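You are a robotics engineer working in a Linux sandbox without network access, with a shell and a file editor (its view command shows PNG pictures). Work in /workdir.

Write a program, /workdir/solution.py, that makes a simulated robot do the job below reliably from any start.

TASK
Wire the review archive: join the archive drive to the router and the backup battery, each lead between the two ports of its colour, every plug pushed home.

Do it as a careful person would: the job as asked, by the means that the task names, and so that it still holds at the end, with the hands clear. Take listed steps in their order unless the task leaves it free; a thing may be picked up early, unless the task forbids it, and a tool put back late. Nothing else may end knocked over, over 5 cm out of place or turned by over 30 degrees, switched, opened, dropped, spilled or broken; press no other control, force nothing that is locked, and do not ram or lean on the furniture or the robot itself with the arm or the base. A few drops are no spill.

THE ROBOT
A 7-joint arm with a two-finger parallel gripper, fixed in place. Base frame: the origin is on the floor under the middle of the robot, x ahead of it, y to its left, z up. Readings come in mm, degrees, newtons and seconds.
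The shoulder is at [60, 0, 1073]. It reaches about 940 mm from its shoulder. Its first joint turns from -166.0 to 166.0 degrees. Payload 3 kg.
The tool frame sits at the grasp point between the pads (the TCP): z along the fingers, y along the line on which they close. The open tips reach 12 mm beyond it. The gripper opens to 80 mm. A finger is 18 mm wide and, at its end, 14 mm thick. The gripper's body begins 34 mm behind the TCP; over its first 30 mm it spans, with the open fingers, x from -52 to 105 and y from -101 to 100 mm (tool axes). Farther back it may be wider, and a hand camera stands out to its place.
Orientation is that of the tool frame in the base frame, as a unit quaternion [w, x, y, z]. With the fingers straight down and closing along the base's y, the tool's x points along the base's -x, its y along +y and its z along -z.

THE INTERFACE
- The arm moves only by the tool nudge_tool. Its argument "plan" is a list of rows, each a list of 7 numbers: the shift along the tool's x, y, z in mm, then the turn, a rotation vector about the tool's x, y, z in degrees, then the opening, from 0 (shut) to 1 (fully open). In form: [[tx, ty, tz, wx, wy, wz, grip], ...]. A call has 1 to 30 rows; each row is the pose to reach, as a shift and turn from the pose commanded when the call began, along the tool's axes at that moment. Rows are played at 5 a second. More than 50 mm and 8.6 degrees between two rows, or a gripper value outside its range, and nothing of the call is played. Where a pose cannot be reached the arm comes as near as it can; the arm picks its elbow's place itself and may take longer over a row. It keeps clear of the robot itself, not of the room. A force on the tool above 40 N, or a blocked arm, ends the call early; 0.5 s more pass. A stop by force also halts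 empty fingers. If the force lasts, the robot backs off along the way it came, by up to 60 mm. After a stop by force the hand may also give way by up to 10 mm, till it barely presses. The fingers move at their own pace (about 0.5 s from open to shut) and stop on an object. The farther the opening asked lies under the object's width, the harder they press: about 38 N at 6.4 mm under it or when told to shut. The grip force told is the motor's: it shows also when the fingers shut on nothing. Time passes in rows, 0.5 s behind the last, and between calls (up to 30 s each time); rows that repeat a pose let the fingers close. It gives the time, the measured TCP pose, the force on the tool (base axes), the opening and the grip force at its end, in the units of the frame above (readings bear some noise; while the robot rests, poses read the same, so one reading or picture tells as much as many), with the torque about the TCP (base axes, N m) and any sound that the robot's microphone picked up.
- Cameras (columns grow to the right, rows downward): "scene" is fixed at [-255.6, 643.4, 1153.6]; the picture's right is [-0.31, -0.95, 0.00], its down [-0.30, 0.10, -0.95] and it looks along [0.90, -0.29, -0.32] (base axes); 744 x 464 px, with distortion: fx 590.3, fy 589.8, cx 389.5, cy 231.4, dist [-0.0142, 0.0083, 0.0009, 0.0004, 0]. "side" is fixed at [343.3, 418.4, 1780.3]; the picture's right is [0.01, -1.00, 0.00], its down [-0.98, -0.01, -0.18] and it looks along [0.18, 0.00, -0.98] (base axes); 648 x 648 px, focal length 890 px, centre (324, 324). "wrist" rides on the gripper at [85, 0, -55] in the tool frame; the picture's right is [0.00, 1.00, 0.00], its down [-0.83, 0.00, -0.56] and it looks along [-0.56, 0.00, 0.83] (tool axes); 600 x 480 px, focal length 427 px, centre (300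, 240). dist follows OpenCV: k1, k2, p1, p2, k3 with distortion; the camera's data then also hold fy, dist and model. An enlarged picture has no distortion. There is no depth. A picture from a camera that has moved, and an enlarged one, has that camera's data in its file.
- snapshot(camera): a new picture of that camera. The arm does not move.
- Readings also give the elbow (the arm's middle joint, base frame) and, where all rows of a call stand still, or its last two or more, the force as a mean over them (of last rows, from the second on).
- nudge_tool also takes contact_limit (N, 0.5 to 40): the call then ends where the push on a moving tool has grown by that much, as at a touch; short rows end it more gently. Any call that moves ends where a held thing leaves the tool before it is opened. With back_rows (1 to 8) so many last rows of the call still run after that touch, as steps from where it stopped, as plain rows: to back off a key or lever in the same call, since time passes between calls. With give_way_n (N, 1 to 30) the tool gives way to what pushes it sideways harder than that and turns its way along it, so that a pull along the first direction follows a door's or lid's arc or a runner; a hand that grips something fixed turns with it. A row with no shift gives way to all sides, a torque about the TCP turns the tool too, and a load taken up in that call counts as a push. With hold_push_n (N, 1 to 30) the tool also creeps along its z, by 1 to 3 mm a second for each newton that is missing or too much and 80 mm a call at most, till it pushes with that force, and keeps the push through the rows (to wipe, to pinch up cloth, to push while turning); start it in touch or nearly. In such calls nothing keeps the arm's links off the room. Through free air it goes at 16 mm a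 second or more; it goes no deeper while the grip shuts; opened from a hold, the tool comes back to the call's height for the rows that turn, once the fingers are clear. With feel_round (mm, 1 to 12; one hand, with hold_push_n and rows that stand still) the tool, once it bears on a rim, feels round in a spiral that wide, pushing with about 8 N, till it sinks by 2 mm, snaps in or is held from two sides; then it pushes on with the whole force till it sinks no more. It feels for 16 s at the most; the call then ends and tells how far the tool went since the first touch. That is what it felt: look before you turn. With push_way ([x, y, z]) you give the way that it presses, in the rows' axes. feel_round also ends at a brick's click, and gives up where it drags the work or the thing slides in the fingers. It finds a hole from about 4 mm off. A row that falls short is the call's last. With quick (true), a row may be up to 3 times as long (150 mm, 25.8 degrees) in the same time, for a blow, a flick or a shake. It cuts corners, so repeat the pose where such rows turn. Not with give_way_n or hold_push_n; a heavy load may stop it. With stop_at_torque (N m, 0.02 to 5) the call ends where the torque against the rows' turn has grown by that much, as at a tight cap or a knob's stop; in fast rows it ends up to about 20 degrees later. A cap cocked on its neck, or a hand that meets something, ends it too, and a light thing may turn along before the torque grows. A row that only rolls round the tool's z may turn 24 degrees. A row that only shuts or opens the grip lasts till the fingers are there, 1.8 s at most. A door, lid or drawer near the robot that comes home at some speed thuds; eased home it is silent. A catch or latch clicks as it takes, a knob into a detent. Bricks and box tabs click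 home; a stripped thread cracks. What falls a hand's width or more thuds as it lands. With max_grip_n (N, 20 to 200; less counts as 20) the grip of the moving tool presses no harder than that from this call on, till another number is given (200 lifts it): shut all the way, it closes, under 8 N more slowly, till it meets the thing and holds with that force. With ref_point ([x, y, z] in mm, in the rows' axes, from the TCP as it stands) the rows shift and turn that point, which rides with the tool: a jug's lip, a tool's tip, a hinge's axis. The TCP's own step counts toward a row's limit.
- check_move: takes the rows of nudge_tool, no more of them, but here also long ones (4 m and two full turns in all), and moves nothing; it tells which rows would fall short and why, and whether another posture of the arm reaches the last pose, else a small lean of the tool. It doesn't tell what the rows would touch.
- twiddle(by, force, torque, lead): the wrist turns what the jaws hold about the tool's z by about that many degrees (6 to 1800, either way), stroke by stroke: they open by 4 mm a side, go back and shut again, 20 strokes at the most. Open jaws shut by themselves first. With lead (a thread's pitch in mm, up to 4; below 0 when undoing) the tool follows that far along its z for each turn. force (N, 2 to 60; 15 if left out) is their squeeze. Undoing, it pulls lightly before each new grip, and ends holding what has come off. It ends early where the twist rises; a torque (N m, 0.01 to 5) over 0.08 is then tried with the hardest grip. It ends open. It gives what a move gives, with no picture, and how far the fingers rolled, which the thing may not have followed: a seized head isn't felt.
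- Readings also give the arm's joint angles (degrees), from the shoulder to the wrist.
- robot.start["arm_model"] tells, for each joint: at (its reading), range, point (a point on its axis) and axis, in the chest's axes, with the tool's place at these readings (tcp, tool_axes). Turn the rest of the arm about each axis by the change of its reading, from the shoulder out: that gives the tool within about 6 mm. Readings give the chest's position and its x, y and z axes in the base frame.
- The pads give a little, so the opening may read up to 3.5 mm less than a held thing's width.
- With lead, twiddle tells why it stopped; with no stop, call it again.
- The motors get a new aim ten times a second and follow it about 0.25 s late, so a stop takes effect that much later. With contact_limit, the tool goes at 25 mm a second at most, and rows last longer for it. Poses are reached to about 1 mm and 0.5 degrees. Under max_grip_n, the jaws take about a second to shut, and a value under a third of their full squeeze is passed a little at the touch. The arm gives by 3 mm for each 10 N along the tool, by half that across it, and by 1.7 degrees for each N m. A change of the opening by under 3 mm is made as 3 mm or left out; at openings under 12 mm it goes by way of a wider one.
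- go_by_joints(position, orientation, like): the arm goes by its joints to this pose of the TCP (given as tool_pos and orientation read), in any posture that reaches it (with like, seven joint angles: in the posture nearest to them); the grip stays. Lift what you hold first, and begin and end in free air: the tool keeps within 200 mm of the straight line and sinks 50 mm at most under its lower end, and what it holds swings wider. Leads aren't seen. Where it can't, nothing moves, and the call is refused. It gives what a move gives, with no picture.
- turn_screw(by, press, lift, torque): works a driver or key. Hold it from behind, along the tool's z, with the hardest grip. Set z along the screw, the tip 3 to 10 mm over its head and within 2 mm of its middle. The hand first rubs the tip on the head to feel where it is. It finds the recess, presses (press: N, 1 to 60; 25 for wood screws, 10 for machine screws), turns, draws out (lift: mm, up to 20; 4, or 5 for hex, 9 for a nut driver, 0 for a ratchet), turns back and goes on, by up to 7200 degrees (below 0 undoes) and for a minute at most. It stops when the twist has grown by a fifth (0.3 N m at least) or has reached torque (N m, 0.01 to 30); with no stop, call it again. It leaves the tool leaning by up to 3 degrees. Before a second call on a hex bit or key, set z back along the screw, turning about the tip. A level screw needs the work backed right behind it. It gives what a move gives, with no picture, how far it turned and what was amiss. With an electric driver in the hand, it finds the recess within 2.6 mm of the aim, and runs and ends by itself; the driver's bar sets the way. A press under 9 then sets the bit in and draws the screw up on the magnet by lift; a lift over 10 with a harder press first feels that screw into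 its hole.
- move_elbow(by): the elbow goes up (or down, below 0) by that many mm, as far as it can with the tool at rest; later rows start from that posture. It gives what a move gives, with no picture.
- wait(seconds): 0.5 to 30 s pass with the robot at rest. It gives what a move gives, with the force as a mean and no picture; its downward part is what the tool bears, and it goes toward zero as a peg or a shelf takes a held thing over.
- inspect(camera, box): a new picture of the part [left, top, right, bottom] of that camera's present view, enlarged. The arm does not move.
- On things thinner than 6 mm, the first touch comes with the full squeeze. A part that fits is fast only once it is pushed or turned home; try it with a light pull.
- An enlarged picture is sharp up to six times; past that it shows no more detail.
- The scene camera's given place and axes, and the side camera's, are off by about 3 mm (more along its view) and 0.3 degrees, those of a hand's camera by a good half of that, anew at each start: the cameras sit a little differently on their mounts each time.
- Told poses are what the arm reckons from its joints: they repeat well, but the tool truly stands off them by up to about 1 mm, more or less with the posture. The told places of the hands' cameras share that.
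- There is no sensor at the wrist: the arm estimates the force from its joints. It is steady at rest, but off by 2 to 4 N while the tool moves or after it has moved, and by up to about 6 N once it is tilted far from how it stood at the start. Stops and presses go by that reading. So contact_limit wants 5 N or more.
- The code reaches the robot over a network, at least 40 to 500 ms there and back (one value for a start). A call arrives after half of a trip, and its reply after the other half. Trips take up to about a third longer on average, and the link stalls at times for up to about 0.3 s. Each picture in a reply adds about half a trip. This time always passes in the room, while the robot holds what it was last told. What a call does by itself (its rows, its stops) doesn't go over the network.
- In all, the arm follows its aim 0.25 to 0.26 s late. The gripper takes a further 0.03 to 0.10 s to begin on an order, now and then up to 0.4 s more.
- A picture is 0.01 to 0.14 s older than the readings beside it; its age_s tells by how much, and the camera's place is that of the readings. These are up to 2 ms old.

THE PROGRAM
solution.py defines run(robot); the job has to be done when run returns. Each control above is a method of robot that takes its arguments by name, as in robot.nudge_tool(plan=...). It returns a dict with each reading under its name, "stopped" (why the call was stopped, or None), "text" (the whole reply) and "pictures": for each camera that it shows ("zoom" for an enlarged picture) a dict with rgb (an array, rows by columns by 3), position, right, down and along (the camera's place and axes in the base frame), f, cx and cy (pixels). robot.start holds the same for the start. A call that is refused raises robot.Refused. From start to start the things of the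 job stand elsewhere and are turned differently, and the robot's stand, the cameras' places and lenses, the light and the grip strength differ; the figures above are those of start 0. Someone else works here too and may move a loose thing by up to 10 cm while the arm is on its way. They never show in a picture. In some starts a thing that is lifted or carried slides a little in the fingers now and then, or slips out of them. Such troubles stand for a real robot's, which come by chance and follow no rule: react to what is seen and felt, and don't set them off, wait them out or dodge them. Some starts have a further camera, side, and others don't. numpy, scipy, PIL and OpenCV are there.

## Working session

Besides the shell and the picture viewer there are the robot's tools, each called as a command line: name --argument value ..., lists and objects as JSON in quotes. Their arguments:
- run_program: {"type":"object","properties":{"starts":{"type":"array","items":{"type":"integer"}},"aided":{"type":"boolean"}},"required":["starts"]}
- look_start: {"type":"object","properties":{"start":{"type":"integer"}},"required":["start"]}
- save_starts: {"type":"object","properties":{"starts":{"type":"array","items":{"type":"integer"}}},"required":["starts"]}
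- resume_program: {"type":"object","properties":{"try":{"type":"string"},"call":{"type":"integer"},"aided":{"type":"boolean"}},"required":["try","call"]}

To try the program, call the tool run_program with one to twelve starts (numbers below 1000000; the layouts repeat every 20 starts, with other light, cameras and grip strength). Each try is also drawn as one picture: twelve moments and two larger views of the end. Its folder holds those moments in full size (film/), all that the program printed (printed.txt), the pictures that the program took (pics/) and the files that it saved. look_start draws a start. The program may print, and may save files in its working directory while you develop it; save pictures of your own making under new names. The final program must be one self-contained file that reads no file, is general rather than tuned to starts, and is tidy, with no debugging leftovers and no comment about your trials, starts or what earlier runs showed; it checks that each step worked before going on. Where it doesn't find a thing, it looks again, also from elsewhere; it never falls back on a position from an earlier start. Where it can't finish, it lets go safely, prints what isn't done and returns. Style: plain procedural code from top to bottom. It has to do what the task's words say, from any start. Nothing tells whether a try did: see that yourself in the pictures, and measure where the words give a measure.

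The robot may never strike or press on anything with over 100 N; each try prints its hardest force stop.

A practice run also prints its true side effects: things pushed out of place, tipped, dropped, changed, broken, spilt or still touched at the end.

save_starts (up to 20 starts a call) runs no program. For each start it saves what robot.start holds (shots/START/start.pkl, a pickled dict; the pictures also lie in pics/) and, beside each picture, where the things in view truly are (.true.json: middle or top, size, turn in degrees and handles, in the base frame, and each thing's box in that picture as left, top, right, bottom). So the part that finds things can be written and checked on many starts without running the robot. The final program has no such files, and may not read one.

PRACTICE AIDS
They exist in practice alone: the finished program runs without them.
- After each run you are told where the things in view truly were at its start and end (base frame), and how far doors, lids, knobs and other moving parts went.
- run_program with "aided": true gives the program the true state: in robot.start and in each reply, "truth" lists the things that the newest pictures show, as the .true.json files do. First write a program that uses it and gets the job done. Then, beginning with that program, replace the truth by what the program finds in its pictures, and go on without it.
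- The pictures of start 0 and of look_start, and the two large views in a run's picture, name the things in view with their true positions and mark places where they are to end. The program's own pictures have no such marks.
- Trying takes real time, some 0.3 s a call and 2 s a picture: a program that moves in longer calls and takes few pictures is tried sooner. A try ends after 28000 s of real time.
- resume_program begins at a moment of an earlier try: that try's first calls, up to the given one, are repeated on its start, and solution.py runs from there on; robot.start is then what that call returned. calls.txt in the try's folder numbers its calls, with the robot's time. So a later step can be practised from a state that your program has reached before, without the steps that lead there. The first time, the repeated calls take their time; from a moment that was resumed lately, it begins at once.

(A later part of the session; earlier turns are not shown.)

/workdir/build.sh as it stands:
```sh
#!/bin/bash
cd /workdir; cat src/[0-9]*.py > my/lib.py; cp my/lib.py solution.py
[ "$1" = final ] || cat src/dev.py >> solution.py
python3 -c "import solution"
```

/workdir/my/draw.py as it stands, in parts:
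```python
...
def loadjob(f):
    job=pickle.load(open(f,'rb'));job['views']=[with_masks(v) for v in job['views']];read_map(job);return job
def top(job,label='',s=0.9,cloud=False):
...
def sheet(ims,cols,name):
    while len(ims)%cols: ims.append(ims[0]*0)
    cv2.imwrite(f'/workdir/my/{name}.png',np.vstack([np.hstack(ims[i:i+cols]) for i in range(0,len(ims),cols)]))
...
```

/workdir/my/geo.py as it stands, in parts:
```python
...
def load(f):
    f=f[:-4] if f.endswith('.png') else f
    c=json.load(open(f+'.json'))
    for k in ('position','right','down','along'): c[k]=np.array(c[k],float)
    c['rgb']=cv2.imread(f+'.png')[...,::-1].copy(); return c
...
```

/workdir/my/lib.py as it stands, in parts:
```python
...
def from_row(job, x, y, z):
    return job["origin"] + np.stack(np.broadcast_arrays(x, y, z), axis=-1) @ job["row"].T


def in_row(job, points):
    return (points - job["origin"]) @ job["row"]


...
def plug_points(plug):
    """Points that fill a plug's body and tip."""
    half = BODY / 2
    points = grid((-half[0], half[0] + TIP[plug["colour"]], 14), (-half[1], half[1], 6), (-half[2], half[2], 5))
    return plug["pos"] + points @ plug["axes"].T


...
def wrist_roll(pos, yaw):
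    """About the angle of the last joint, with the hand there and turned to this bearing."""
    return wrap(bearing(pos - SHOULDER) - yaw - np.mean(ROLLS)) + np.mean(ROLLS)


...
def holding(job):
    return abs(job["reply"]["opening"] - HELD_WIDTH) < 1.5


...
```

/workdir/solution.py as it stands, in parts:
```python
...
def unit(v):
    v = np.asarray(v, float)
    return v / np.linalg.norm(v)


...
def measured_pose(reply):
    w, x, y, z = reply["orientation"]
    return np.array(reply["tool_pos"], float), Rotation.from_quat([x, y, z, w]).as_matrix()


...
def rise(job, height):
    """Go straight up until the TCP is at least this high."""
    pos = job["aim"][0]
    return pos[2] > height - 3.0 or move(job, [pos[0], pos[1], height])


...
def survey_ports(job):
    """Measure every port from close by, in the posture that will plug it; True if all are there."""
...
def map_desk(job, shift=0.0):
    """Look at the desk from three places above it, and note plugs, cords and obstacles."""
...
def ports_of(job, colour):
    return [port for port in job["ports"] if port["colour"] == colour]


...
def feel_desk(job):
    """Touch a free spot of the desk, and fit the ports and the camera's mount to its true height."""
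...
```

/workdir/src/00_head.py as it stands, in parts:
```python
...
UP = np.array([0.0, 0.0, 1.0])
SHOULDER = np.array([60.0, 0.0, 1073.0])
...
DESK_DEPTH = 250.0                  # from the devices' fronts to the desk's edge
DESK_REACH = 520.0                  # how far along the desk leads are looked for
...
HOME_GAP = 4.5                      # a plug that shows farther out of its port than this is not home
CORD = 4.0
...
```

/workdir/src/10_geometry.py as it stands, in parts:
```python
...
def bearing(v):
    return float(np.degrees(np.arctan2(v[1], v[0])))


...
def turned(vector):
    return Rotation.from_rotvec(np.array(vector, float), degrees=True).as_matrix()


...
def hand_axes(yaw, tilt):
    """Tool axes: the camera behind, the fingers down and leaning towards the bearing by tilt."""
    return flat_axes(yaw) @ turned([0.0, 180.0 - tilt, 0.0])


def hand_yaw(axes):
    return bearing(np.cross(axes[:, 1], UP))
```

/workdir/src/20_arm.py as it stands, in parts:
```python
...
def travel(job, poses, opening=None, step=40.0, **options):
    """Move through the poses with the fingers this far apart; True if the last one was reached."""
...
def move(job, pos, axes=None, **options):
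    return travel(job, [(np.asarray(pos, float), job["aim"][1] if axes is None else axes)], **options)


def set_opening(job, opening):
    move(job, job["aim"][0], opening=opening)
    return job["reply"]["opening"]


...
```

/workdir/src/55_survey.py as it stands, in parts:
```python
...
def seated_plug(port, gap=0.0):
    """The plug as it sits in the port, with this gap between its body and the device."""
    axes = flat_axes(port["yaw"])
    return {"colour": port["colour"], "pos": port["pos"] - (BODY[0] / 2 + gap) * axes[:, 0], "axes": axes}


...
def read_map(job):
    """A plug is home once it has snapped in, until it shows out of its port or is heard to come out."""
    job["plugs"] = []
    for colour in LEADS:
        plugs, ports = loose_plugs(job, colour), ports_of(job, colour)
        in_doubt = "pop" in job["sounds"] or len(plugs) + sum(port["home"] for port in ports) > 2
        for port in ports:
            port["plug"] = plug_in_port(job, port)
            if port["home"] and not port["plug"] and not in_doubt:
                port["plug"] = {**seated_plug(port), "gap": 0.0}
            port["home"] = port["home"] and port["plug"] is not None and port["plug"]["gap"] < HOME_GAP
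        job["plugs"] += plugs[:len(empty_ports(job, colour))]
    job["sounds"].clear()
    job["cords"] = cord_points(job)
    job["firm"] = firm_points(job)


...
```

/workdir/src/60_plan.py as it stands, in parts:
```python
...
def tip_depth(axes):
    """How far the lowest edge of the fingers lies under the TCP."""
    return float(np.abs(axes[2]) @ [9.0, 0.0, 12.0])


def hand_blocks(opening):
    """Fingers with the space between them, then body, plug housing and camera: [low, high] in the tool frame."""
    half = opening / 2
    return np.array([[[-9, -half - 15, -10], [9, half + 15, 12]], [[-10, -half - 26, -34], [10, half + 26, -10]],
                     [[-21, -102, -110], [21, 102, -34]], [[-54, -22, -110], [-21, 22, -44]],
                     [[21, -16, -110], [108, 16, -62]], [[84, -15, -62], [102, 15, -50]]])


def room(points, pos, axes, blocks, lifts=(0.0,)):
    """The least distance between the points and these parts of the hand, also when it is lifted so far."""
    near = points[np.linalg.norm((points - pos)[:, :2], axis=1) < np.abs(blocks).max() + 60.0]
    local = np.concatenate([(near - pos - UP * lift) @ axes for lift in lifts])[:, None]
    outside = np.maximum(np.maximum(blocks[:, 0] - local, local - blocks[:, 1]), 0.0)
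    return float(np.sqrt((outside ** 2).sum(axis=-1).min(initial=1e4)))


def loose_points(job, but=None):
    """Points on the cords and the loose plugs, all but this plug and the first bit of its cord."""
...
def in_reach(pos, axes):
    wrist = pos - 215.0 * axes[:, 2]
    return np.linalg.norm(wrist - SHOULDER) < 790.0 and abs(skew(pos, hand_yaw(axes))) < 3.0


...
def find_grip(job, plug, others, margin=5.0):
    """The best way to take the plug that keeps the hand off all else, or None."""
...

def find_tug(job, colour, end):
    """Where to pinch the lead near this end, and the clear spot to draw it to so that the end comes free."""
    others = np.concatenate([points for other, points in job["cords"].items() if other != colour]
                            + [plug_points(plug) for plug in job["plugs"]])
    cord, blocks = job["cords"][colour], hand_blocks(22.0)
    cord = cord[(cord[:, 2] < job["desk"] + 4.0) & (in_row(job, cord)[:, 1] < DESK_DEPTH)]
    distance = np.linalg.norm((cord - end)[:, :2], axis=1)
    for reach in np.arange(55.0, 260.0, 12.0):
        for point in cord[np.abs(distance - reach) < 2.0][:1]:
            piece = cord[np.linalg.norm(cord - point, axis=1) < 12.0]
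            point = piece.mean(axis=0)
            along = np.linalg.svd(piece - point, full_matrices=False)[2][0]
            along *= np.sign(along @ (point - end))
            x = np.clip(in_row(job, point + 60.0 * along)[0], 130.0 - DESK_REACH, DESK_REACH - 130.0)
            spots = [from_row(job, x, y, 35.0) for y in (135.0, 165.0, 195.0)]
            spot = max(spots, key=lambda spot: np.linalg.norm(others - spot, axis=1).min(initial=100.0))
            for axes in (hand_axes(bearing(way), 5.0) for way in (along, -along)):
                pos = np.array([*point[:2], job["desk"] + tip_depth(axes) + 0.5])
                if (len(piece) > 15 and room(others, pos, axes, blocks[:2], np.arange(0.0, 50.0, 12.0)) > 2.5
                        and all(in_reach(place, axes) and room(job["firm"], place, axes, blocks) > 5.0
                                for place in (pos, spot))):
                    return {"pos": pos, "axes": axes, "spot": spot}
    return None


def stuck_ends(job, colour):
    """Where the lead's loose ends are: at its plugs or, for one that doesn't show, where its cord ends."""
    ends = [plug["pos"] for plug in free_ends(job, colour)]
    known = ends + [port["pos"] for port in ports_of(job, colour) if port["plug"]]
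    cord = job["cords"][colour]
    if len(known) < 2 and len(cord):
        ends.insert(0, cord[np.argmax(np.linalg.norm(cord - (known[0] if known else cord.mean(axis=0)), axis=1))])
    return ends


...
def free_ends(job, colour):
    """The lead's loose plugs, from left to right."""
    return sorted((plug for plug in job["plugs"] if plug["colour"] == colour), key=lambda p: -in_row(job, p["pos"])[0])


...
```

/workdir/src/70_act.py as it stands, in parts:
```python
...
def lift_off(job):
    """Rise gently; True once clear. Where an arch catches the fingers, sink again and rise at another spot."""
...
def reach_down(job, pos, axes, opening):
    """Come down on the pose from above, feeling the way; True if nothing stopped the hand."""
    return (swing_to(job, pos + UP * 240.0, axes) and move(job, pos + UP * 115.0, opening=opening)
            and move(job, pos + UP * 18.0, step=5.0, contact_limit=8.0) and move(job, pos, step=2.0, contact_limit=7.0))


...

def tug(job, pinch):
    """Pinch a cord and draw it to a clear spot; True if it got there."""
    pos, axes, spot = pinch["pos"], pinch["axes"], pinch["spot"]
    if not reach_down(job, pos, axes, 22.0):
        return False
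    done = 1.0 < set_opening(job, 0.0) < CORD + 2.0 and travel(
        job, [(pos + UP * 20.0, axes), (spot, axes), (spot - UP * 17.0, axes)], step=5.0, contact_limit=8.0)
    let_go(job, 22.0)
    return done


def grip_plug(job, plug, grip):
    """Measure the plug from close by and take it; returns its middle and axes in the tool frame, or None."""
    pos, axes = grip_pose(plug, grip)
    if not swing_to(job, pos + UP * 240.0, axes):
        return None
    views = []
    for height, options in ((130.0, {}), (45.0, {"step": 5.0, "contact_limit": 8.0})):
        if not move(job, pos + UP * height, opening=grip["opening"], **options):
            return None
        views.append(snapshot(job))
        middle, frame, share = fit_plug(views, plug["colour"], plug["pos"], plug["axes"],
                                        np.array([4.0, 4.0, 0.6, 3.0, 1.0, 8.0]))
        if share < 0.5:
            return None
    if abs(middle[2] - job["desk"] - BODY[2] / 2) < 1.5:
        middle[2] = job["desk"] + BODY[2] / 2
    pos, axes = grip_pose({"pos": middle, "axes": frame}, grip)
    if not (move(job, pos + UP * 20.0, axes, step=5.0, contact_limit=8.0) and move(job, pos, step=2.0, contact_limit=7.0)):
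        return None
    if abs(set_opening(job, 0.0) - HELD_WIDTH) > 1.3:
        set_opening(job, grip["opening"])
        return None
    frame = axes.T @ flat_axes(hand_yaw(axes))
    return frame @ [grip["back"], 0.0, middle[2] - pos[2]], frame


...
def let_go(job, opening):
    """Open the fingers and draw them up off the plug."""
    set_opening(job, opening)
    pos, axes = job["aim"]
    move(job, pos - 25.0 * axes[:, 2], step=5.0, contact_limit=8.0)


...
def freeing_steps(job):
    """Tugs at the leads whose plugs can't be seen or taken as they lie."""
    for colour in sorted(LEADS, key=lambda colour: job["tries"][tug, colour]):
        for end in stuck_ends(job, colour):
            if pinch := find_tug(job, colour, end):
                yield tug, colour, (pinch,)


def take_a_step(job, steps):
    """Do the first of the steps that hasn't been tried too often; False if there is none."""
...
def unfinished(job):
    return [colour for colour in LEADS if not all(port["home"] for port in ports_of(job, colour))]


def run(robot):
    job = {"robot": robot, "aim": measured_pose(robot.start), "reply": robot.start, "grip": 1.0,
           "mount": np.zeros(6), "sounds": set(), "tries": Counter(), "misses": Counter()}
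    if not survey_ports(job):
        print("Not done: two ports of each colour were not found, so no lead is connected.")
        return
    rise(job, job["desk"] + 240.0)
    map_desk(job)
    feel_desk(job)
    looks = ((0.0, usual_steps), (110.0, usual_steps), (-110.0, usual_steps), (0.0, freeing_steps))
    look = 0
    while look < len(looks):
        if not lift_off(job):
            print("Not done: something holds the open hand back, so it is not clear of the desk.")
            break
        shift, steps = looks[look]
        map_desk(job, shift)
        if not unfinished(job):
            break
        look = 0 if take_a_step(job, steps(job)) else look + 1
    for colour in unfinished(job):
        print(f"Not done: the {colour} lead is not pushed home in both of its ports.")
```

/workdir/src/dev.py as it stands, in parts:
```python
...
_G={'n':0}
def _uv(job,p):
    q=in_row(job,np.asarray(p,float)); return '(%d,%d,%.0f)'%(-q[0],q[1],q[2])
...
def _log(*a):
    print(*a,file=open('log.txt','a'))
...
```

View /workdir/my/a.png

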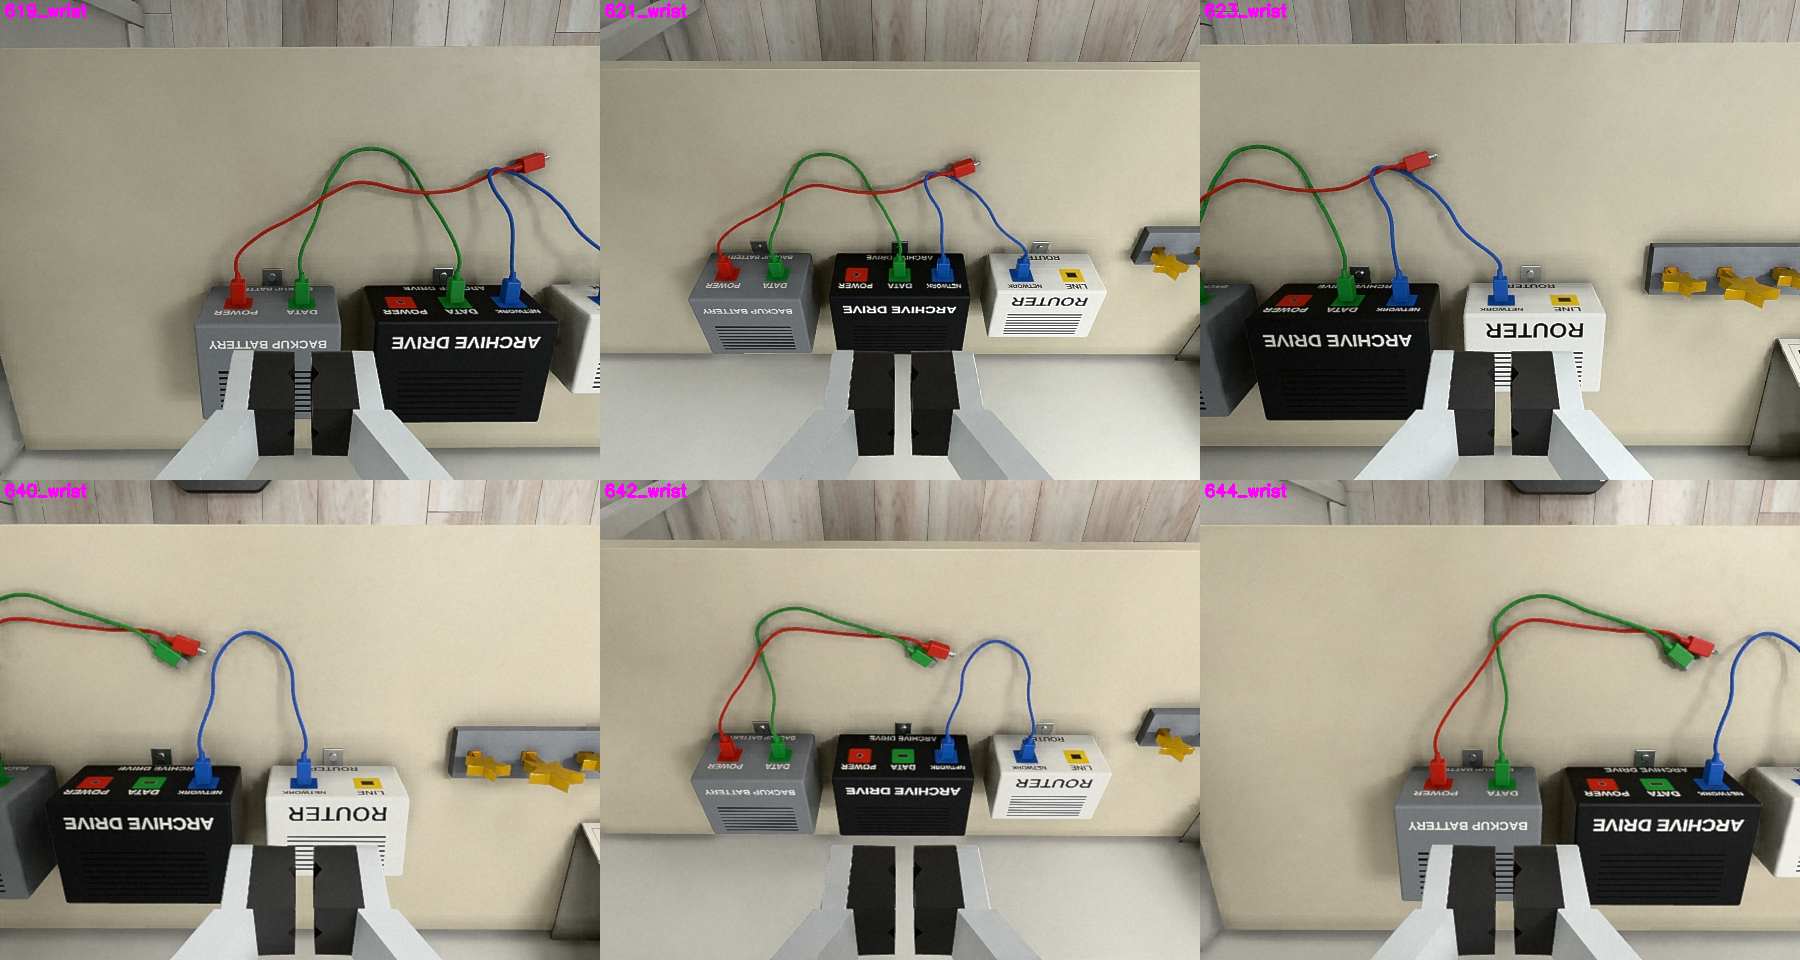

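```bash
cd /workdir && sed -n '/^MAP 22/,/^MAP 23/p' runs/027_start1013/log.txt | cut -c1-150; python3 - <<'E'
def sub(f,a,b):
    s=open(f).read(); assert s.count(a)==1,(f,a,s.count(a)); open(f,'w').write(s.replace(a,b))
s=open('src/60_plan.py').read()
a=s.index('def find_tug');b=s.index('def stuck_ends')
s=s[:a]+'''def find_tug(job, colour, end):
    """Where to pinch the lead near this end, and the clear spot to lift it to so that the end comes free."""
    others = np.concatenate([points for other, points in job["cords"].items() if other != colour]
                            + [plug_points(plug) for plug in job["plugs"]])
    cord, blocks, pinches = job["cords"][colour], hand_blocks(16.0), []
    cord = cord[in_row(job, cord)[:, 1] < DESK_DEPTH]
    distance = np.linalg.norm((cord - end)[:, :2], axis=1)
    for reach in np.arange(40.0, 220.0, 8.0):
        ring = cord[np.abs(distance - reach) < 2.0]
        piece = cord[np.linalg.norm(cord - np.median(ring, axis=0), axis=1) < 12.0] if len(ring) else ring
        if len(piece) < 15:
            continue
        point = piece.mean(axis=0)
        along = np.append(np.linalg.svd((piece - point)[:, :2], full_matrices=False)[2][0], 0.0)
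        along *= np.sign(along @ (point - end))
        x = np.clip(in_row(job, point + 70.0 * along)[0], 190.0 - DESK_REACH, DESK_REACH - 190.0)
        spots = [from_row(job, x, y, 80.0) for y in (140.0, 170.0, 200.0)]
        spot = max(spots, key=lambda spot: np.linalg.norm((others - spot + point - end)[:, :2], axis=1).min(initial=100.0))
        for axes in (hand_axes(bearing(way), 5.0) for way in (along, -along)):
            pos = np.array([*point[:2], max(job["desk"] + 0.5, point[2] - 8.0) + tip_depth(axes)])
            if all(in_reach(place, axes) and room(job["firm"], place, axes, blocks) > 5.0 for place in (pos, spot)):
                clear = room(others, pos, axes, blocks[:2], np.arange(0.0, 50.0, 12.0))
                pinches.append((min(clear, 3.5) - reach / 100.0, {"pos": pos, "axes": axes, "spot": spot}))
    return max(pinches, key=lambda pinch: pinch[0])[1] if pinches else None


'''+s[b:]
open('src/60_plan.py','w').write(s)
s=open('src/70_act.py').read()
a=s.index('def tug');b=s.index('def grip_plug')
s=s[:a]+'''def tug(job, pinch):
    """Pinch a cord, lift it off what it lies on and lay it on a clear spot; True if it got there."""
    pos, axes, spot = pinch["pos"], pinch["axes"], pinch["spot"]
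    if not reach_down(job, pos, axes, 16.0):
        return False
    done = 1.0 < set_opening(job, 0.0) < CORD + 2.0 and travel(
        job, [(np.array([*pos[:2], spot[2]]), axes), (spot, axes)], step=5.0, contact_limit=8.0)
    move(job, [*job["aim"][0][:2], max(pos[2], job["desk"] + 25.0)], step=5.0, contact_limit=7.0)
    let_go(job, 22.0)
    return done


'''+s[b:]
open('src/70_act.py','w').write(s)
E
./build.sh; cat > my/t5.py <<'E'
import sys; sys.path.insert(0,'/workdir/my')
from draw import *
from collections import Counter
ims=[]
for f in sys.argv[1:]:
    job=loadjob(f);job['tries']=Counter();job['misses']=Counter()
    im=top(job,f[-22:],0.9,True)
    def px(p): q=in_row(job,p);return (int((480-q[0])*.9),int((q[1]+30)*.9))
    for a,c,(p,) in freeing_steps(job):
        print(f[-22:],c,in_row(job,p['pos']).round(),in_row(job,p['spot']).round());cv2.arrowedLine(im,px(p['pos']),px(p['spot']),(0,0,0),2)
    ims.append(im)
sheet(ims,2,'maps')
E
python3 my/t5.py runs/027_start1013/map26.pkl runs/027_start1016/map{18,27,34}.pkl
```

```text
MAP 22 t=1081 r(-84,152,6)116 | in: b1.3 b1.9 g2.6 g0.7 r2.1
     fit 2 [ 2.6  0.3 -0.2] [ 1.  -0.1  1.6] 0.87
  GRIP r(-84,152,6)116 [23.0, 5.0, 9.0, 25.0] op 14.8 [-3.2 -0.  15.5] pitch 23.0
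     ! (-16,99,110) t=1107 F [1.8, 2.6, -2.7] op 14.8 stopped in row 17: the force on the tool changed by as much  []
  LAY (-84,152,0) 116 True
MAP 23 t=1138 r(-77,147,6)108 | in: b-1.1 b1.6 g2.4 g0.8 r1.4
27_start1013/map26.pkl red [  9. 125.  22.] [-55. 200.  80.]
27_start1016/map18.pkl blue [316. 144.  13.] [247. 200.  80.]
27_start1016/map18.pkl blue [123. 114.  13.] [192. 200.  80.]
27_start1016/map18.pkl green [-54. 175.  13.] [-106.  140.   80.]
27_start1016/map18.pkl green [-243.  183.   13.] [-173.  140.   80.]
27_start1016/map18.pkl red [ 52. 154.  13.] [-18. 200.  80.]
27_start1016/map18.pkl red [-241.  207.   13.] [-175.  140.   80.]
27_start1016/map27.pkl green [-48. 170.  13.] [-101.  140.   80.]
27_start1016/map27.pkl green [-243.  183.   13.] [-173.  140.   80.]
27_start1016/map27.pkl red [ 52. 154.  13.] [-18. 200.  80.]
27_start1016/map27.pkl red [-242.  208.   13.] [-175.  140.   80.]
27_start1016/map34.pkl green [-12. 159.  13.] [-74. 140.  80.]
27_start1016/map34.pkl red [  7. 158.  13.] [-61. 140.  80.]
```

View /workdir/my/maps.png

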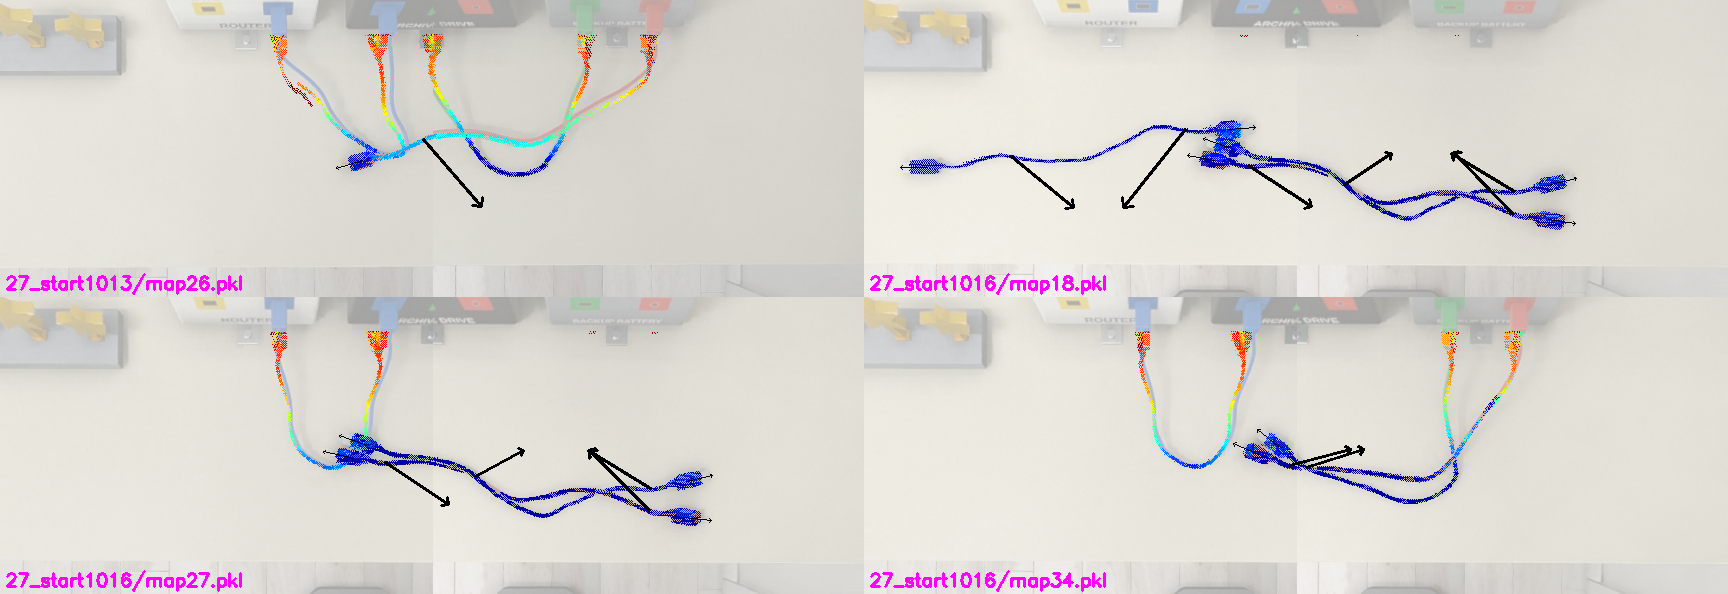

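```bash
cd /workdir && python3 - <<'E'
def sub(f,a,b):
    s=open(f).read(); assert s.count(a)==1,(f,a,s.count(a)); open(f,'w').write(s.replace(a,b))
sub('src/60_plan.py','np.arange(40.0, 220.0, 8.0)','np.arange(40.0, 280.0, 8.0)')
sub('src/60_plan.py','''        along *= np.sign(along @ (point - end))
        x = np.clip(in_row(job, point + 70.0 * along)[0],''','''        x = np.clip(in_row(job, point + 70.0 * unit(point - end))[0],''')
sub('src/60_plan.py','''    """Where the lead's loose ends are: at its plugs or, for one that doesn't show, where its cord ends."""
    ends = [plug["pos"] for plug in free_ends(job, colour)]
    known = ends + [port["pos"] for port in ports_of(job, colour) if port["plug"]]
    cord = job["cords"][colour]
    if len(known) < 2 and len(cord):
        ends.insert(0, cord[np.argmax(np.linalg.norm(cord - (known[0] if known else cord.mean(axis=0)), axis=1))])
    return ends
''','''    """Where the lead's plugs lie that can't be taken; for one that doesn't show, where its cord ends."""
    plugs, cord = free_ends(job, colour), job["cords"][colour]
    known = [thing["pos"] for thing in plugs + [port for port in ports_of(job, colour) if port["plug"]]]
    if len(known) < 2 and len(cord):
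        return [cord[np.argmax(np.linalg.norm(cord - (known[0] if known else cord.mean(axis=0)), axis=1))]]
    stuck = [plug for plug in plugs if not find_grip(job, plug, loose_points(job, but=plug))]
    return [plug["pos"] for plug in stuck or plugs]
''')
s=open('src/70_act.py').read()
a=s.index('def run(')
s=s[:a]+'''def wire_up(job):
    """Map the desk and take a step, again and again. With no step to take, look from elsewhere, then free a lead."""
    looks = ((0.0, usual_steps), (110.0, usual_steps), (-110.0, usual_steps), (0.0, freeing_steps))
    look = 0
    while look < len(looks):
        if not lift_off(job):
            print("Not done: something holds the open hand back, so it is not clear of the desk.")
            return
        shift, steps = looks[look]
        map_desk(job, shift)
        if not unfinished(job):
            return
        look = 0 if take_a_step(job, steps(job)) else look + 1


def run(robot):
    job = {"robot": robot, "aim": measured_pose(robot.start), "reply": robot.start, "grip": 1.0,
           "mount": np.zeros(6), "sounds": set(), "tries": Counter(), "misses": Counter()}
    if not survey_ports(job):
        print("Not done: two ports of each colour were not found, so no lead is connected.")
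        return
    rise(job, job["desk"] + 240.0)
    map_desk(job)
    feel_desk(job)
    wire_up(job)
    for colour in unfinished(job):
        print(f"Not done: the {colour} lead is not pushed home in both of its ports.")
'''
open('src/70_act.py','w').write(s)
E
cat > res.sh <<'E'
#!/bin/bash
# res.sh MAPFILE [extra python line]: build a solution that goes on from that map's state
cd /workdir; ./build.sh
cat >> solution.py <<F
def run(robot):
    job=_pk.load(open('/workdir/$1','rb'));job.update({'robot':robot,'reply':robot.start,'aim':measured_pose(robot.start),'grip':0.05,'tries':Counter(),'misses':Counter(),'sounds':set()})
    $2
    wire_up(job)
    print(unfinished(job))
F
E
chmod +x res.sh; ./res.sh runs/027_start1013/map26.pkl; tail -3 runs/027_start1013/calls.txt runs/027_start1016/calls.txt
```

```text
tail: option used in invalid context -- 3
```

resume_program --try "027_start1013" --call 578 --aided true

```text
start 1013: the program ran to its end; ended at 1327 s after 88 calls; force stops 0; side effects: none; picture: runs/028_start1013/film.png
truly, at the start (base frame, mm): blue lead middle [716.0, 9.0, 743.0]; blue plug middle [712.0, 182.0, 746.0], turned 1.0 degrees; blue plug middle [721.0, -163.0, 746.0], turned -179.0 degrees; green lead middle [684.0, -216.0, 743.0]; green plug middle [654.0, -28.0, 746.0], turned 9.0 degrees; green plug middle [712.0, -404.0, 746.0], turned -171.0 degrees; red lead middle [633.0, 67.0, 743.0]; red plug middle [680.0, 251.0, 746.0], turned -15.0 degrees; red plug middle [582.0, -117.0, 746.0], turned 165.0 degrees
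truly, at the end (base frame, mm): blue lead middle [685.0, 64.0, 787.0]; blue plug middle [768.0, 149.0, 788.0], turned -88.0 degrees; blue plug middle [768.0, 40.0, 788.0], turned -89.0 degrees; green lead middle [672.0, -107.0, 764.0]; green plug middle [765.0, -21.0, 787.0], turned -89.0 degrees; green plug middle [766.0, -190.0, 788.0], turned -90.0 degrees; red lead middle [673.0, -167.0, 765.0]; red plug middle [765.0, -80.0, 788.0], turned -90.0 degrees; red plug middle [767.0, -260.0, 788.0], turned -90.0 degrees; medium star middle [760.0, 347.0, 779.0], turned -90.0 degrees; large star middle [760.0, 409.0, 790.0], turned -90.0 degrees
[]
```

```bash
cd /workdir && ./res.sh runs/027_start1016/map34.pkl
```

```text
(no output)
```

resume_program --try "027_start1016" --call 603 --aided true

```text
start 1016: the program ran to its end; ended at 1462 s after 143 calls; force stops 0; side effects: none; picture: runs/029_start1016/film.png
truly, at the start (base frame, mm): blue lead middle [318.0, 485.0, 743.0]; blue plug middle [185.0, 595.0, 746.0], turned 51.0 degrees; blue plug middle [452.0, 376.0, 746.0], turned -129.0 degrees; green lead middle [515.0, 300.0, 743.0]; green plug middle [369.0, 421.0, 746.0], turned 44.0 degrees; green plug middle [677.0, 202.0, 746.0], turned -117.0 degrees; red lead middle [387.0, 322.0, 743.0]; red plug middle [240.0, 444.0, 746.0], turned 50.0 degrees; red plug middle [533.0, 199.0, 746.0], turned -130.0 degrees
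truly, at the end (base frame, mm): blue lead middle [270.0, 475.0, 769.0]; blue plug middle [296.0, 579.0, 788.0], turned -44.0 degrees; blue plug middle [373.0, 500.0, 788.0], turned -45.0 degrees; green lead middle [425.0, 324.0, 766.0]; green plug middle [415.0, 457.0, 788.0], turned -44.0 degrees; green plug middle [535.0, 337.0, 788.0], turned -45.0 degrees; red lead middle [451.0, 290.0, 766.0]; red plug middle [457.0, 414.0, 788.0], turned -46.0 degrees; red plug middle [584.0, 287.0, 788.0], turned -45.0 degrees; medium star middle [151.0, 712.0, 779.0], turned -45.0 degrees; large star middle [107.0, 756.0, 790.0], turned -45.0 degrees
[]
```

```bash
cd /workdir && for d in runs/028* runs/029*; do echo $d; grep -v "fit\|truth\|ODD" $d/log.txt | cut -c1-130 | uniq -f3 | head -50; done
```

```text
runs/028_start1013
MAP 1 t=1176 r(-77,147,6)108 | in: b1.6 b1.4 g2.2 g0.0 r1.0
MAP 2 t=1185 r(-77,146,6)104 | in: b0.9 b0.8 g1.3 g0.8 r1.8
MAP 3 t=1196 r(-77,147,6)112 | in: b-6.6 b0.9 g1.8 g0.4 r1.3
MAP 4 t=1207 r(-77,147,6)108 | in: b-2.8 b1.5 g2.2 g0.9 r2.0
  #TUG (63,121,24) to (132,199,80) True
MAP 5 t=1254 r(-12,203,6)88 | in: b1.9 b1.5 g2.2 g2.0 r0.8
  GRIP r(-12,203,6)88 [15.0, 2.2, 6.0, 34.0] op 15.2 [-3.3  0.  10.8] pitch 15.0
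  HELD [-3.3  0.3 10.8] pitch 15.2 op 15.2
  ENTER True gap 5.3 off [ 0.9 -0.3]
     ! (59,20,58) t=1304 F [-14.5, -0.9, -0.8] op 15.2 None ['heard: snap']
  PUSH True (59,20,57) F 5 t=1305
MAP 6 t=1325  | in: b-2.2 b1.5 g2.2 r1.9 g0.6 r1.3
runs/029_start1016
MAP 1 t=1197 g(-21,135,6)50 r(-42,144,6)66 | in: b-2.0 b1.4 g-1.6 r-0.5
MAP 2 t=1207 g(-20,135,6)50 r(-42,144,6)66 | in: b0.8 b2.4 g0.6 r-0.4
MAP 3 t=1218 g(-20,135,6)50 r(-42,144,6)70 | in: b0.3 b2.1 g0.8 r-0.0
MAP 4 t=1229 g(-21,135,6)50 r(-42,144,6)66 | in: b-1.7 b1.5 g0.3 r-0.7
  #TUG (10,158,13) to (67,139,80) True
MAP 5 t=1273 g(13,145,6)54 r(20,107,6)42 | in: b-0.3 b1.1 g0.1 r-0.2
MAP 6 t=1285 g(13,145,6)50 r(20,108,6)42 | in: b0.4 b2.2 g0.9 r0.6
  GRIP g(13,145,6)50 [15.0, 5.0, 9.0, 25.0] op 14.8 [-5.5 -0.  14.3] pitch 15.0
  HELD [-5.3 -1.2 14.9] pitch 14.1 op 14.8
  ENTER True gap 4.6 off [0.2 0.4]
     ! (-1,22,62) t=1339 F [-10.7, -14.5, -2.7] op 15.2 None ['heard: snap']
  PUSH True (-1,22,62) F 5 t=1341
MAP 7 t=1360 r(-48,117,6)66 | in: b1.9 b1.0 g0.7 g-0.7 r-1.3
  SWEEP (-19,101,13) tilt 8 to (-19,139,13) True
MAP 8 t=1394 r(-52,144,6)74 | in: b-1.1 b1.6 g0.5 g-3.0 r-0.5
  GRIP r(-52,144,6)74 [15.0, 2.2, 6.0, 34.0] op 14.8 [-3.3 -0.  10.8] pitch 15.0
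  HELD [-3.  -0.8 11.9] pitch 13.8 op 14.8
  ENTER True gap 2.1 off [ 0.1 -1. ]
     ! (58,20,58) t=1440 F [-7.4, -4.5, -0.8] op 15.2 None ['heard: snap']
  PUSH True (58,20,58) F 4 t=1441
MAP 9 t=1460  | in: b-0.4 b1.2 g0.3 r1.0 g-3.2 r-1.2
```

```bash
cd /workdir && python3 - <<'E'
def sub(f,a,b):
    s=open(f).read(); assert s.count(a)==1,(f,a,s.count(a)); open(f,'w').write(s.replace(a,b))
sub('src/55_survey.py','''    """A plug is home once it has snapped in, until it shows out of its port or is heard to come out."""''','''    """A plug is home once it has snapped in. That is checked if one was heard to pop, or too many lie about."""''')
sub('src/55_survey.py','''            if port["home"] and not port["plug"] and not in_doubt:
                port["plug"] = {**seated_plug(port), "gap": 0.0}
            port["home"] = port["home"] and port["plug"] is not None and port["plug"]["gap"] < HOME_GAP
''','''            if in_doubt and (not port["plug"] or port["plug"]["gap"] > HOME_GAP):
                port["home"] = False
            if port["home"] and not port["plug"]:
                port["plug"] = {**seated_plug(port), "gap": 0.0}
''')
E
./res.sh runs/024_start28/map09.pkl "[p.update(home=bool(p['plug'])) for p in job['ports']]; job['grip']=0; let_go(job,32.0)"
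cat > src/x_drop.py <<'E'
_carry=carry
def carry(job,pos,axes):
    rng=_G.setdefault('rng',np.random.default_rng(int(job['robot'].start['pictures']['wrist']['rgb'].sum())))
    start,start_axes=job['aim']
    if _G.get('drops',0)<3 and rng.random()<0.33 and holding(job):
        _G['drops']=_G.get('drops',0)+1
        share=rng.uniform(0.1,1.0)
        yaws=[bearing(place-SHOULDER)-wrist_roll(place,hand_yaw(frame)) for place,frame in ((start,start_axes),(pos,axes))]
        _carry(job,start+share*(pos-start),turned(UP*(yaws[1]-yaws[0])*share)@start_axes)
        set_opening(job,20.0);set_opening(job,0.0);_log('  #DROP',_uv(job,job['aim'][0]))
    return _carry(job,pos,axes)
E
```

```text
(no output)
```

resume_program --try "024_start28" --call 254 --aided true

```text
start 28: the program ran to its end; ended at 890 s after 203 calls; force stops 4, the hardest at 43 N; side effects: none; picture: runs/030_start28/film.png
truly, at the start (base frame, mm): blue lead middle [334.0, 440.0, 743.0]; blue plug middle [221.0, 571.0, 746.0], turned 41.0 degrees; blue plug middle [448.0, 311.0, 746.0], turned -139.0 degrees; green lead middle [461.0, 255.0, 743.0]; green plug middle [312.0, 373.0, 746.0], turned 51.0 degrees; green plug middle [609.0, 136.0, 746.0], turned -129.0 degrees; red lead middle [406.0, 224.0, 743.0]; red plug middle [250.0, 334.0, 746.0], turned 54.0 degrees; red plug middle [560.0, 111.0, 746.0], turned -126.0 degrees; medium star middle [186.0, 677.0, 779.0], turned -45.0 degrees; large star middle [142.0, 721.0, 790.0], turned -45.0 degrees; small star middle [95.0, 767.0, 770.0], turned -45.0 degrees
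truly, at the end (base frame, mm): blue lead middle [305.0, 439.0, 770.0]; blue plug middle [330.0, 542.0, 788.0], turned -45.0 degrees; blue plug middle [409.0, 465.0, 788.0], turned -45.0 degrees; green lead middle [445.0, 294.0, 765.0]; green plug middle [450.0, 422.0, 788.0], turned -45.0 degrees; green plug middle [570.0, 301.0, 789.0], turned -45.0 degrees; red lead middle [490.0, 249.0, 767.0]; red plug middle [492.0, 379.0, 788.0], turned -45.0 degrees; red plug middle [620.0, 252.0, 788.0], turned -45.0 degrees
['green']
```

```bash
cd /workdir && grep -v "fit\|truth" runs/030*/log.txt | cut -c1-130 | head -12; ./build.sh; cat src/x_drop.py >> solution.py
```

```text
MAP 1 t=555 r(312,218,6)-88 r(-66,211,6)87 | in: b3.1 b1.6 g1.1 g6.0
     ! (170,21,58) t=583 F [-4.7, -4.8, 1.6] op 15.1 stopped in row 1: the force on the tool passed its limit at  []
  PUSH False (170,21,57) F 3 t=588
     ! (170,21,58) t=590 F [-0.6, -1.6, -1.2] op 32.0 None ['heard: snap']
  #PRESS green False
MAP 2 t=608 r(-67,211,6)87 r(311,218,6)-88 | in: b2.3 b1.5 g1.2 g2.0
     ! (170,20,58) t=634 F [-2.9, -3.1, 0.8] op 15.1 stopped in row 1: the force on the tool passed its limit at  []
  PUSH False (170,20,58) F 4 t=638
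  #PRESS green False
MAP 3 t=658 r(312,218,6)-88 r(-67,211,6)87 | in: b2.9 b1.4 g1.0 g-1.9
     ! (170,17,58) t=684 F [-1.3, -4.3, 1.7] op 15.1 stopped in row 1: the force on the tool passed its limit at  []
     ! (170,17,58) t=685 F [-2.4, -3.6, 1.1] op 15.1 stopped in row 1: the force on the tool passed its limit at  []
```

run_program --starts '[2002,2006,2007,2009,2010,2012,2015,2017]' --aided true

```text
start 2002: the program ran to its end; ended at 825 s after 468 calls; force stops 0; side effects: none; picture: runs/031_start2002/film.png
truly, at the start (base frame, mm): blue lead middle [273.0, 490.0, 743.0]; blue plug middle [134.0, 593.0, 746.0], turned 54.0 degrees; blue plug middle [412.0, 388.0, 747.0], turned -126.0 degrees; green lead middle [411.0, 358.0, 743.0]; green plug middle [300.0, 513.0, 746.0], turned 35.0 degrees; green plug middle [519.0, 201.0, 746.0], turned -145.0 degrees; red lead middle [228.0, 346.0, 743.0]; red plug middle [87.0, 475.0, 746.0], turned 47.0 degrees; red plug middle [366.0, 215.0, 746.0], turned -133.0 degrees
truly, at the end (base frame, mm): blue lead middle [270.0, 475.0, 769.0]; blue plug middle [296.0, 579.0, 788.0], turned -45.0 degrees; blue plug middle [374.0, 501.0, 788.0], turned -45.0 degrees; green lead middle [409.0, 330.0, 764.0]; green plug middle [415.0, 457.0, 788.0], turned -45.0 degrees; green plug middle [535.0, 337.0, 787.0], turned -45.0 degrees; red lead middle [454.0, 285.0, 766.0]; red plug middle [457.0, 414.0, 788.0], turned -45.0 degrees; red plug middle [584.0, 287.0, 788.0], turned -45.0 degrees; medium star middle [151.0, 712.0, 779.0], turned -45.0 degrees; large star middle [107.0, 756.0, 790.0], turned -45.0 degrees

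start 2006: the program ran to its end; ended at 804 s after 449 calls; force stops 0; side effects: none; picture: runs/031_start2006/film.png
truly, at the start (base frame, mm): blue lead middle [463.0, 519.0, 743.0]; blue plug middle [330.0, 628.0, 746.0], turned 54.0 degrees; blue plug middle [584.0, 396.0, 746.0], turned -139.0 degrees; green lead middle [635.0, 398.0, 743.0]; green plug middle [514.0, 546.0, 746.0], turned 39.0 degrees; green plug middle [753.0, 249.0, 746.0], turned -141.0 degrees; red lead middle [400.0, 452.0, 743.0]; red plug middle [255.0, 575.0, 746.0], turned 49.0 degrees; red plug middle [543.0, 325.0, 746.0], turned -131.0 degrees
truly, at the end (base frame, mm): blue lead middle [447.0, 510.0, 769.0]; blue plug middle [472.0, 614.0, 788.0], turned -45.0 degrees; blue plug middle [550.0, 536.0, 788.0], turned -45.0 degrees; green lead middle [586.0, 364.0, 764.0]; green plug middle [591.0, 491.0, 787.0], turned -44.0 degrees; green plug middle [712.0, 372.0, 787.0], turned -45.0 degrees; red lead middle [631.0, 321.0, 766.0]; red plug middle [634.0, 450.0, 788.0], turned -45.0 degrees; red plug middle [760.0, 322.0, 787.0], turned -45.0 degrees; medium star middle [328.0, 747.0, 779.0], turned -45.0 degrees; large star middle [284.0, 791.0, 790.0], turned -45.0 degrees

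start 2007: the program ran to its end; ended at 798 s after 440 calls; force stops 0; side effects: none; picture: runs/031_start2007/film.png
truly, at the start (base frame, mm): blue lead middle [451.0, 328.0, 743.0]; blue plug middle [331.0, 452.0, 746.0], turned 44.0 degrees; blue plug middle [572.0, 205.0, 746.0], turned -136.0 degrees; green lead middle [562.0, 165.0, 743.0]; green plug middle [414.0, 285.0, 746.0], turned 51.0 degrees; green plug middle [709.0, 44.0, 746.0], turned -129.0 degrees; red lead middle [403.0, 210.0, 743.0]; red plug middle [289.0, 362.0, 746.0], turned 36.0 degrees; red plug middle [515.0, 55.0, 746.0], turned -144.0 degrees
truly, at the end (base frame, mm): blue lead middle [376.0, 368.0, 770.0]; blue plug middle [401.0, 472.0, 788.0], turned -44.0 degrees; blue plug middle [480.0, 395.0, 788.0], turned -45.0 degrees; green lead middle [516.0, 223.0, 765.0]; green plug middle [521.0, 351.0, 788.0], turned -44.0 degrees; green plug middle [641.0, 231.0, 788.0], turned -45.0 degrees; red lead middle [560.0, 180.0, 766.0]; red plug middle [563.0, 309.0, 788.0], turned -45.0 degrees; red plug middle [690.0, 181.0, 787.0], turned -46.0 degrees; medium star middle [257.0, 606.0, 779.0], turned -45.0 degrees; large star middle [213.0, 650.0, 790.0], turned -45.0 degrees

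start 2009: the program ran to its end; ended at 1108 s after 518 calls; force stops 0; side effects: none; picture: runs/031_start2009/film.png
truly, at the start (base frame, mm): blue lead middle [553.0, 418.0, 743.0]; blue plug middle [430.0, 537.0, 746.0], turned 46.0 degrees; blue plug middle [682.0, 303.0, 746.0], turned -132.0 degrees; green lead middle [548.0, 325.0, 743.0]; green plug middle [384.0, 422.0, 746.0], turned 59.0 degrees; green plug middle [711.0, 226.0, 746.0], turned -121.0 degrees; red lead middle [456.0, 498.0, 744.0]; red plug middle [288.0, 587.0, 746.0], turned 57.0 degrees; red plug middle [628.0, 416.0, 746.0], turned -115.0 degrees
truly, at the end (base frame, mm): blue lead middle [446.0, 510.0, 770.0]; blue plug middle [472.0, 614.0, 788.0], turned -45.0 degrees; blue plug middle [550.0, 536.0, 788.0], turned -45.0 degrees; green lead middle [585.0, 365.0, 764.0]; green plug middle [591.0, 492.0, 787.0], turned -45.0 degrees; green plug middle [711.0, 371.0, 787.0], turned -46.0 degrees; red lead middle [631.0, 320.0, 766.0]; red plug middle [633.0, 450.0, 787.0], turned -45.0 degrees; red plug middle [760.0, 322.0, 787.0], turned -45.0 degrees; medium star middle [327.0, 747.0, 779.0], turned -45.0 degrees; large star middle [284.0, 791.0, 790.0], turned -45.0 degrees

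start 2010: the program ran to its end; ended at 765 s after 426 calls; force stops 0; side effects: none; picture: runs/031_start2010/film.png
truly, at the start (base frame, mm): blue lead middle [487.0, 386.0, 743.0]; blue plug middle [370.0, 513.0, 746.0], turned 43.0 degrees; blue plug middle [605.0, 260.0, 746.0], turned -137.0 degrees; green lead middle [567.0, 350.0, 743.0]; green plug middle [411.0, 459.0, 747.0], turned 55.0 degrees; green plug middle [721.0, 238.0, 746.0], turned -125.0 degrees; red lead middle [571.0, 216.0, 743.0]; red plug middle [430.0, 345.0, 746.0], turned 47.0 degrees; red plug middle [708.0, 84.0, 746.0], turned -133.0 degrees; medium star middle [328.0, 677.0, 779.0], turned -45.0 degrees; large star middle [284.0, 720.0, 790.0], turned -45.0 degrees
truly, at the end (base frame, mm): blue lead middle [450.0, 436.0, 768.0]; blue plug middle [472.0, 543.0, 788.0], turned -44.0 degrees; blue plug middle [550.0, 465.0, 787.0], turned -44.0 degrees; green lead middle [579.0, 358.0, 782.0]; green plug middle [592.0, 421.0, 788.0], turned -44.0 degrees; green plug middle [711.0, 302.0, 788.0], turned -48.0 degrees; red lead middle [631.0, 249.0, 765.0]; red plug middle [633.0, 379.0, 788.0], turned -45.0 degrees; red plug middle [760.0, 251.0, 787.0], turned -45.0 degrees; medium star middle [328.0, 677.0, 779.0], turned -45.0 degrees; large star middle [284.0, 720.0, 790.0], turned -45.0 degrees

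start 2012: the program ran to its end; ended at 776 s after 416 calls; force stops 0; side effects: none; picture: runs/031_start2012/film.png
truly, at the start (base frame, mm): blue lead middle [451.0, 471.0, 743.0]; blue plug middle [331.0, 595.0, 746.0], turned 44.0 degrees; blue plug middle [572.0, 348.0, 746.0], turned -136.0 degrees; green lead middle [591.0, 276.0, 743.0]; green plug middle [431.0, 378.0, 746.0], turned 57.0 degrees; green plug middle [750.0, 171.0, 746.0], turned -123.0 degrees; red lead middle [485.0, 268.0, 743.0]; red plug middle [367.0, 418.0, 746.0], turned 38.0 degrees; red plug middle [601.0, 116.0, 746.0], turned -142.0 degrees; large star middle [284.0, 720.0, 790.0], turned -45.0 degrees; medium star middle [328.0, 677.0, 779.0], turned -45.0 degrees; small star middle [237.0, 767.0, 770.0], turned -45.0 degrees; star holder middle [237.0, 767.0, 748.0], turned -45.0 degrees
truly, at the end (base frame, mm): blue lead middle [446.0, 440.0, 769.0]; blue plug middle [472.0, 543.0, 788.0], turned -45.0 degrees; blue plug middle [550.0, 465.0, 788.0], turned -45.0 degrees; green lead middle [586.0, 295.0, 764.0]; green plug middle [591.0, 422.0, 788.0], turned -45.0 degrees; green plug middle [712.0, 301.0, 788.0], turned -46.0 degrees; red lead middle [631.0, 250.0, 767.0]; red plug middle [634.0, 379.0, 788.0], turned -45.0 degrees; red plug middle [761.0, 252.0, 788.0], turned -45.0 degrees; medium star middle [328.0, 677.0, 779.0], turned -45.0 degrees; large star middle [284.0, 720.0, 790.0], turned -45.0 degrees

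start 2015: the program ran to its end; ended at 803 s after 447 calls; force stops 0; side effects: none; picture: runs/031_start2015/film.png
truly, at the start (base frame, mm): blue lead middle [495.0, 523.0, 743.0]; blue plug middle [364.0, 635.0, 746.0], turned 50.0 degrees; blue plug middle [627.0, 412.0, 746.0], turned -130.0 degrees; green lead middle [604.0, 345.0, 743.0]; green plug middle [443.0, 447.0, 746.0], turned 57.0 degrees; green plug middle [763.0, 241.0, 746.0], turned -123.0 degrees; red lead middle [489.0, 344.0, 743.0]; red plug middle [352.0, 477.0, 746.0], turned 45.0 degrees; red plug middle [623.0, 208.0, 746.0], turned -135.0 degrees
truly, at the end (base frame, mm): blue lead middle [411.0, 546.0, 769.0]; blue plug middle [437.0, 649.0, 788.0], turned -45.0 degrees; blue plug middle [515.0, 572.0, 788.0], turned -45.0 degrees; green lead middle [550.0, 401.0, 764.0]; green plug middle [556.0, 528.0, 788.0], turned -45.0 degrees; green plug middle [676.0, 408.0, 788.0], turned -47.0 degrees; red lead middle [596.0, 356.0, 766.0]; red plug middle [598.0, 485.0, 787.0], turned -45.0 degrees; red plug middle [726.0, 358.0, 788.0], turned -45.0 degrees; medium star middle [292.0, 783.0, 779.0], turned -45.0 degrees; large star middle [248.0, 827.0, 790.0], turned -45.0 degrees

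start 2017: the program ran to its end; ended at 1328 s after 805 calls; force stops 1, the hardest at 40 N; side effects: none; picture: runs/031_start2017/film.png
truly, at the start (base frame, mm): blue lead middle [436.0, 488.0, 743.0]; blue plug middle [292.0, 582.0, 746.0], turned 57.0 degrees; blue plug middle [582.0, 395.0, 746.0], turned -123.0 degrees; green lead middle [496.0, 353.0, 743.0]; green plug middle [356.0, 482.0, 746.0], turned 47.0 degrees; green plug middle [634.0, 222.0, 746.0], turned -133.0 degrees; red lead middle [372.0, 378.0, 743.0]; red plug middle [218.0, 491.0, 746.0], turned 53.0 degrees; red plug middle [524.0, 263.0, 746.0], turned -127.0 degrees; medium star middle [292.0, 712.0, 779.0], turned -45.0 degrees; large star middle [248.0, 756.0, 790.0], turned -45.0 degrees; star holder middle [202.0, 803.0, 748.0], turned -45.0 degrees
truly, at the end (base frame, mm): blue lead middle [436.0, 487.0, 743.0]; blue plug middle [291.0, 581.0, 746.0], turned 58.0 degrees; blue plug middle [582.0, 395.0, 746.0], turned -123.0 degrees; green lead middle [494.0, 351.0, 743.0]; green plug middle [356.0, 484.0, 746.0], turned 40.0 degrees; green plug middle [634.0, 222.0, 746.0], turned -133.0 degrees; red lead middle [371.0, 378.0, 743.0]; red plug middle [217.0, 491.0, 746.0], turned 50.0 degrees; red plug middle [524.0, 263.0, 746.0], turned -127.0 degrees; medium star middle [292.0, 712.0, 779.0], turned -45.0 degrees; large star middle [248.0, 756.0, 790.0], turned -45.0 degrees
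Not done: the blue lead is not pushed home in both of its ports.
Not done: the green lead is not pushed home in both of its ports.
Not done: the red lead is not pushed home in both of its ports.
```

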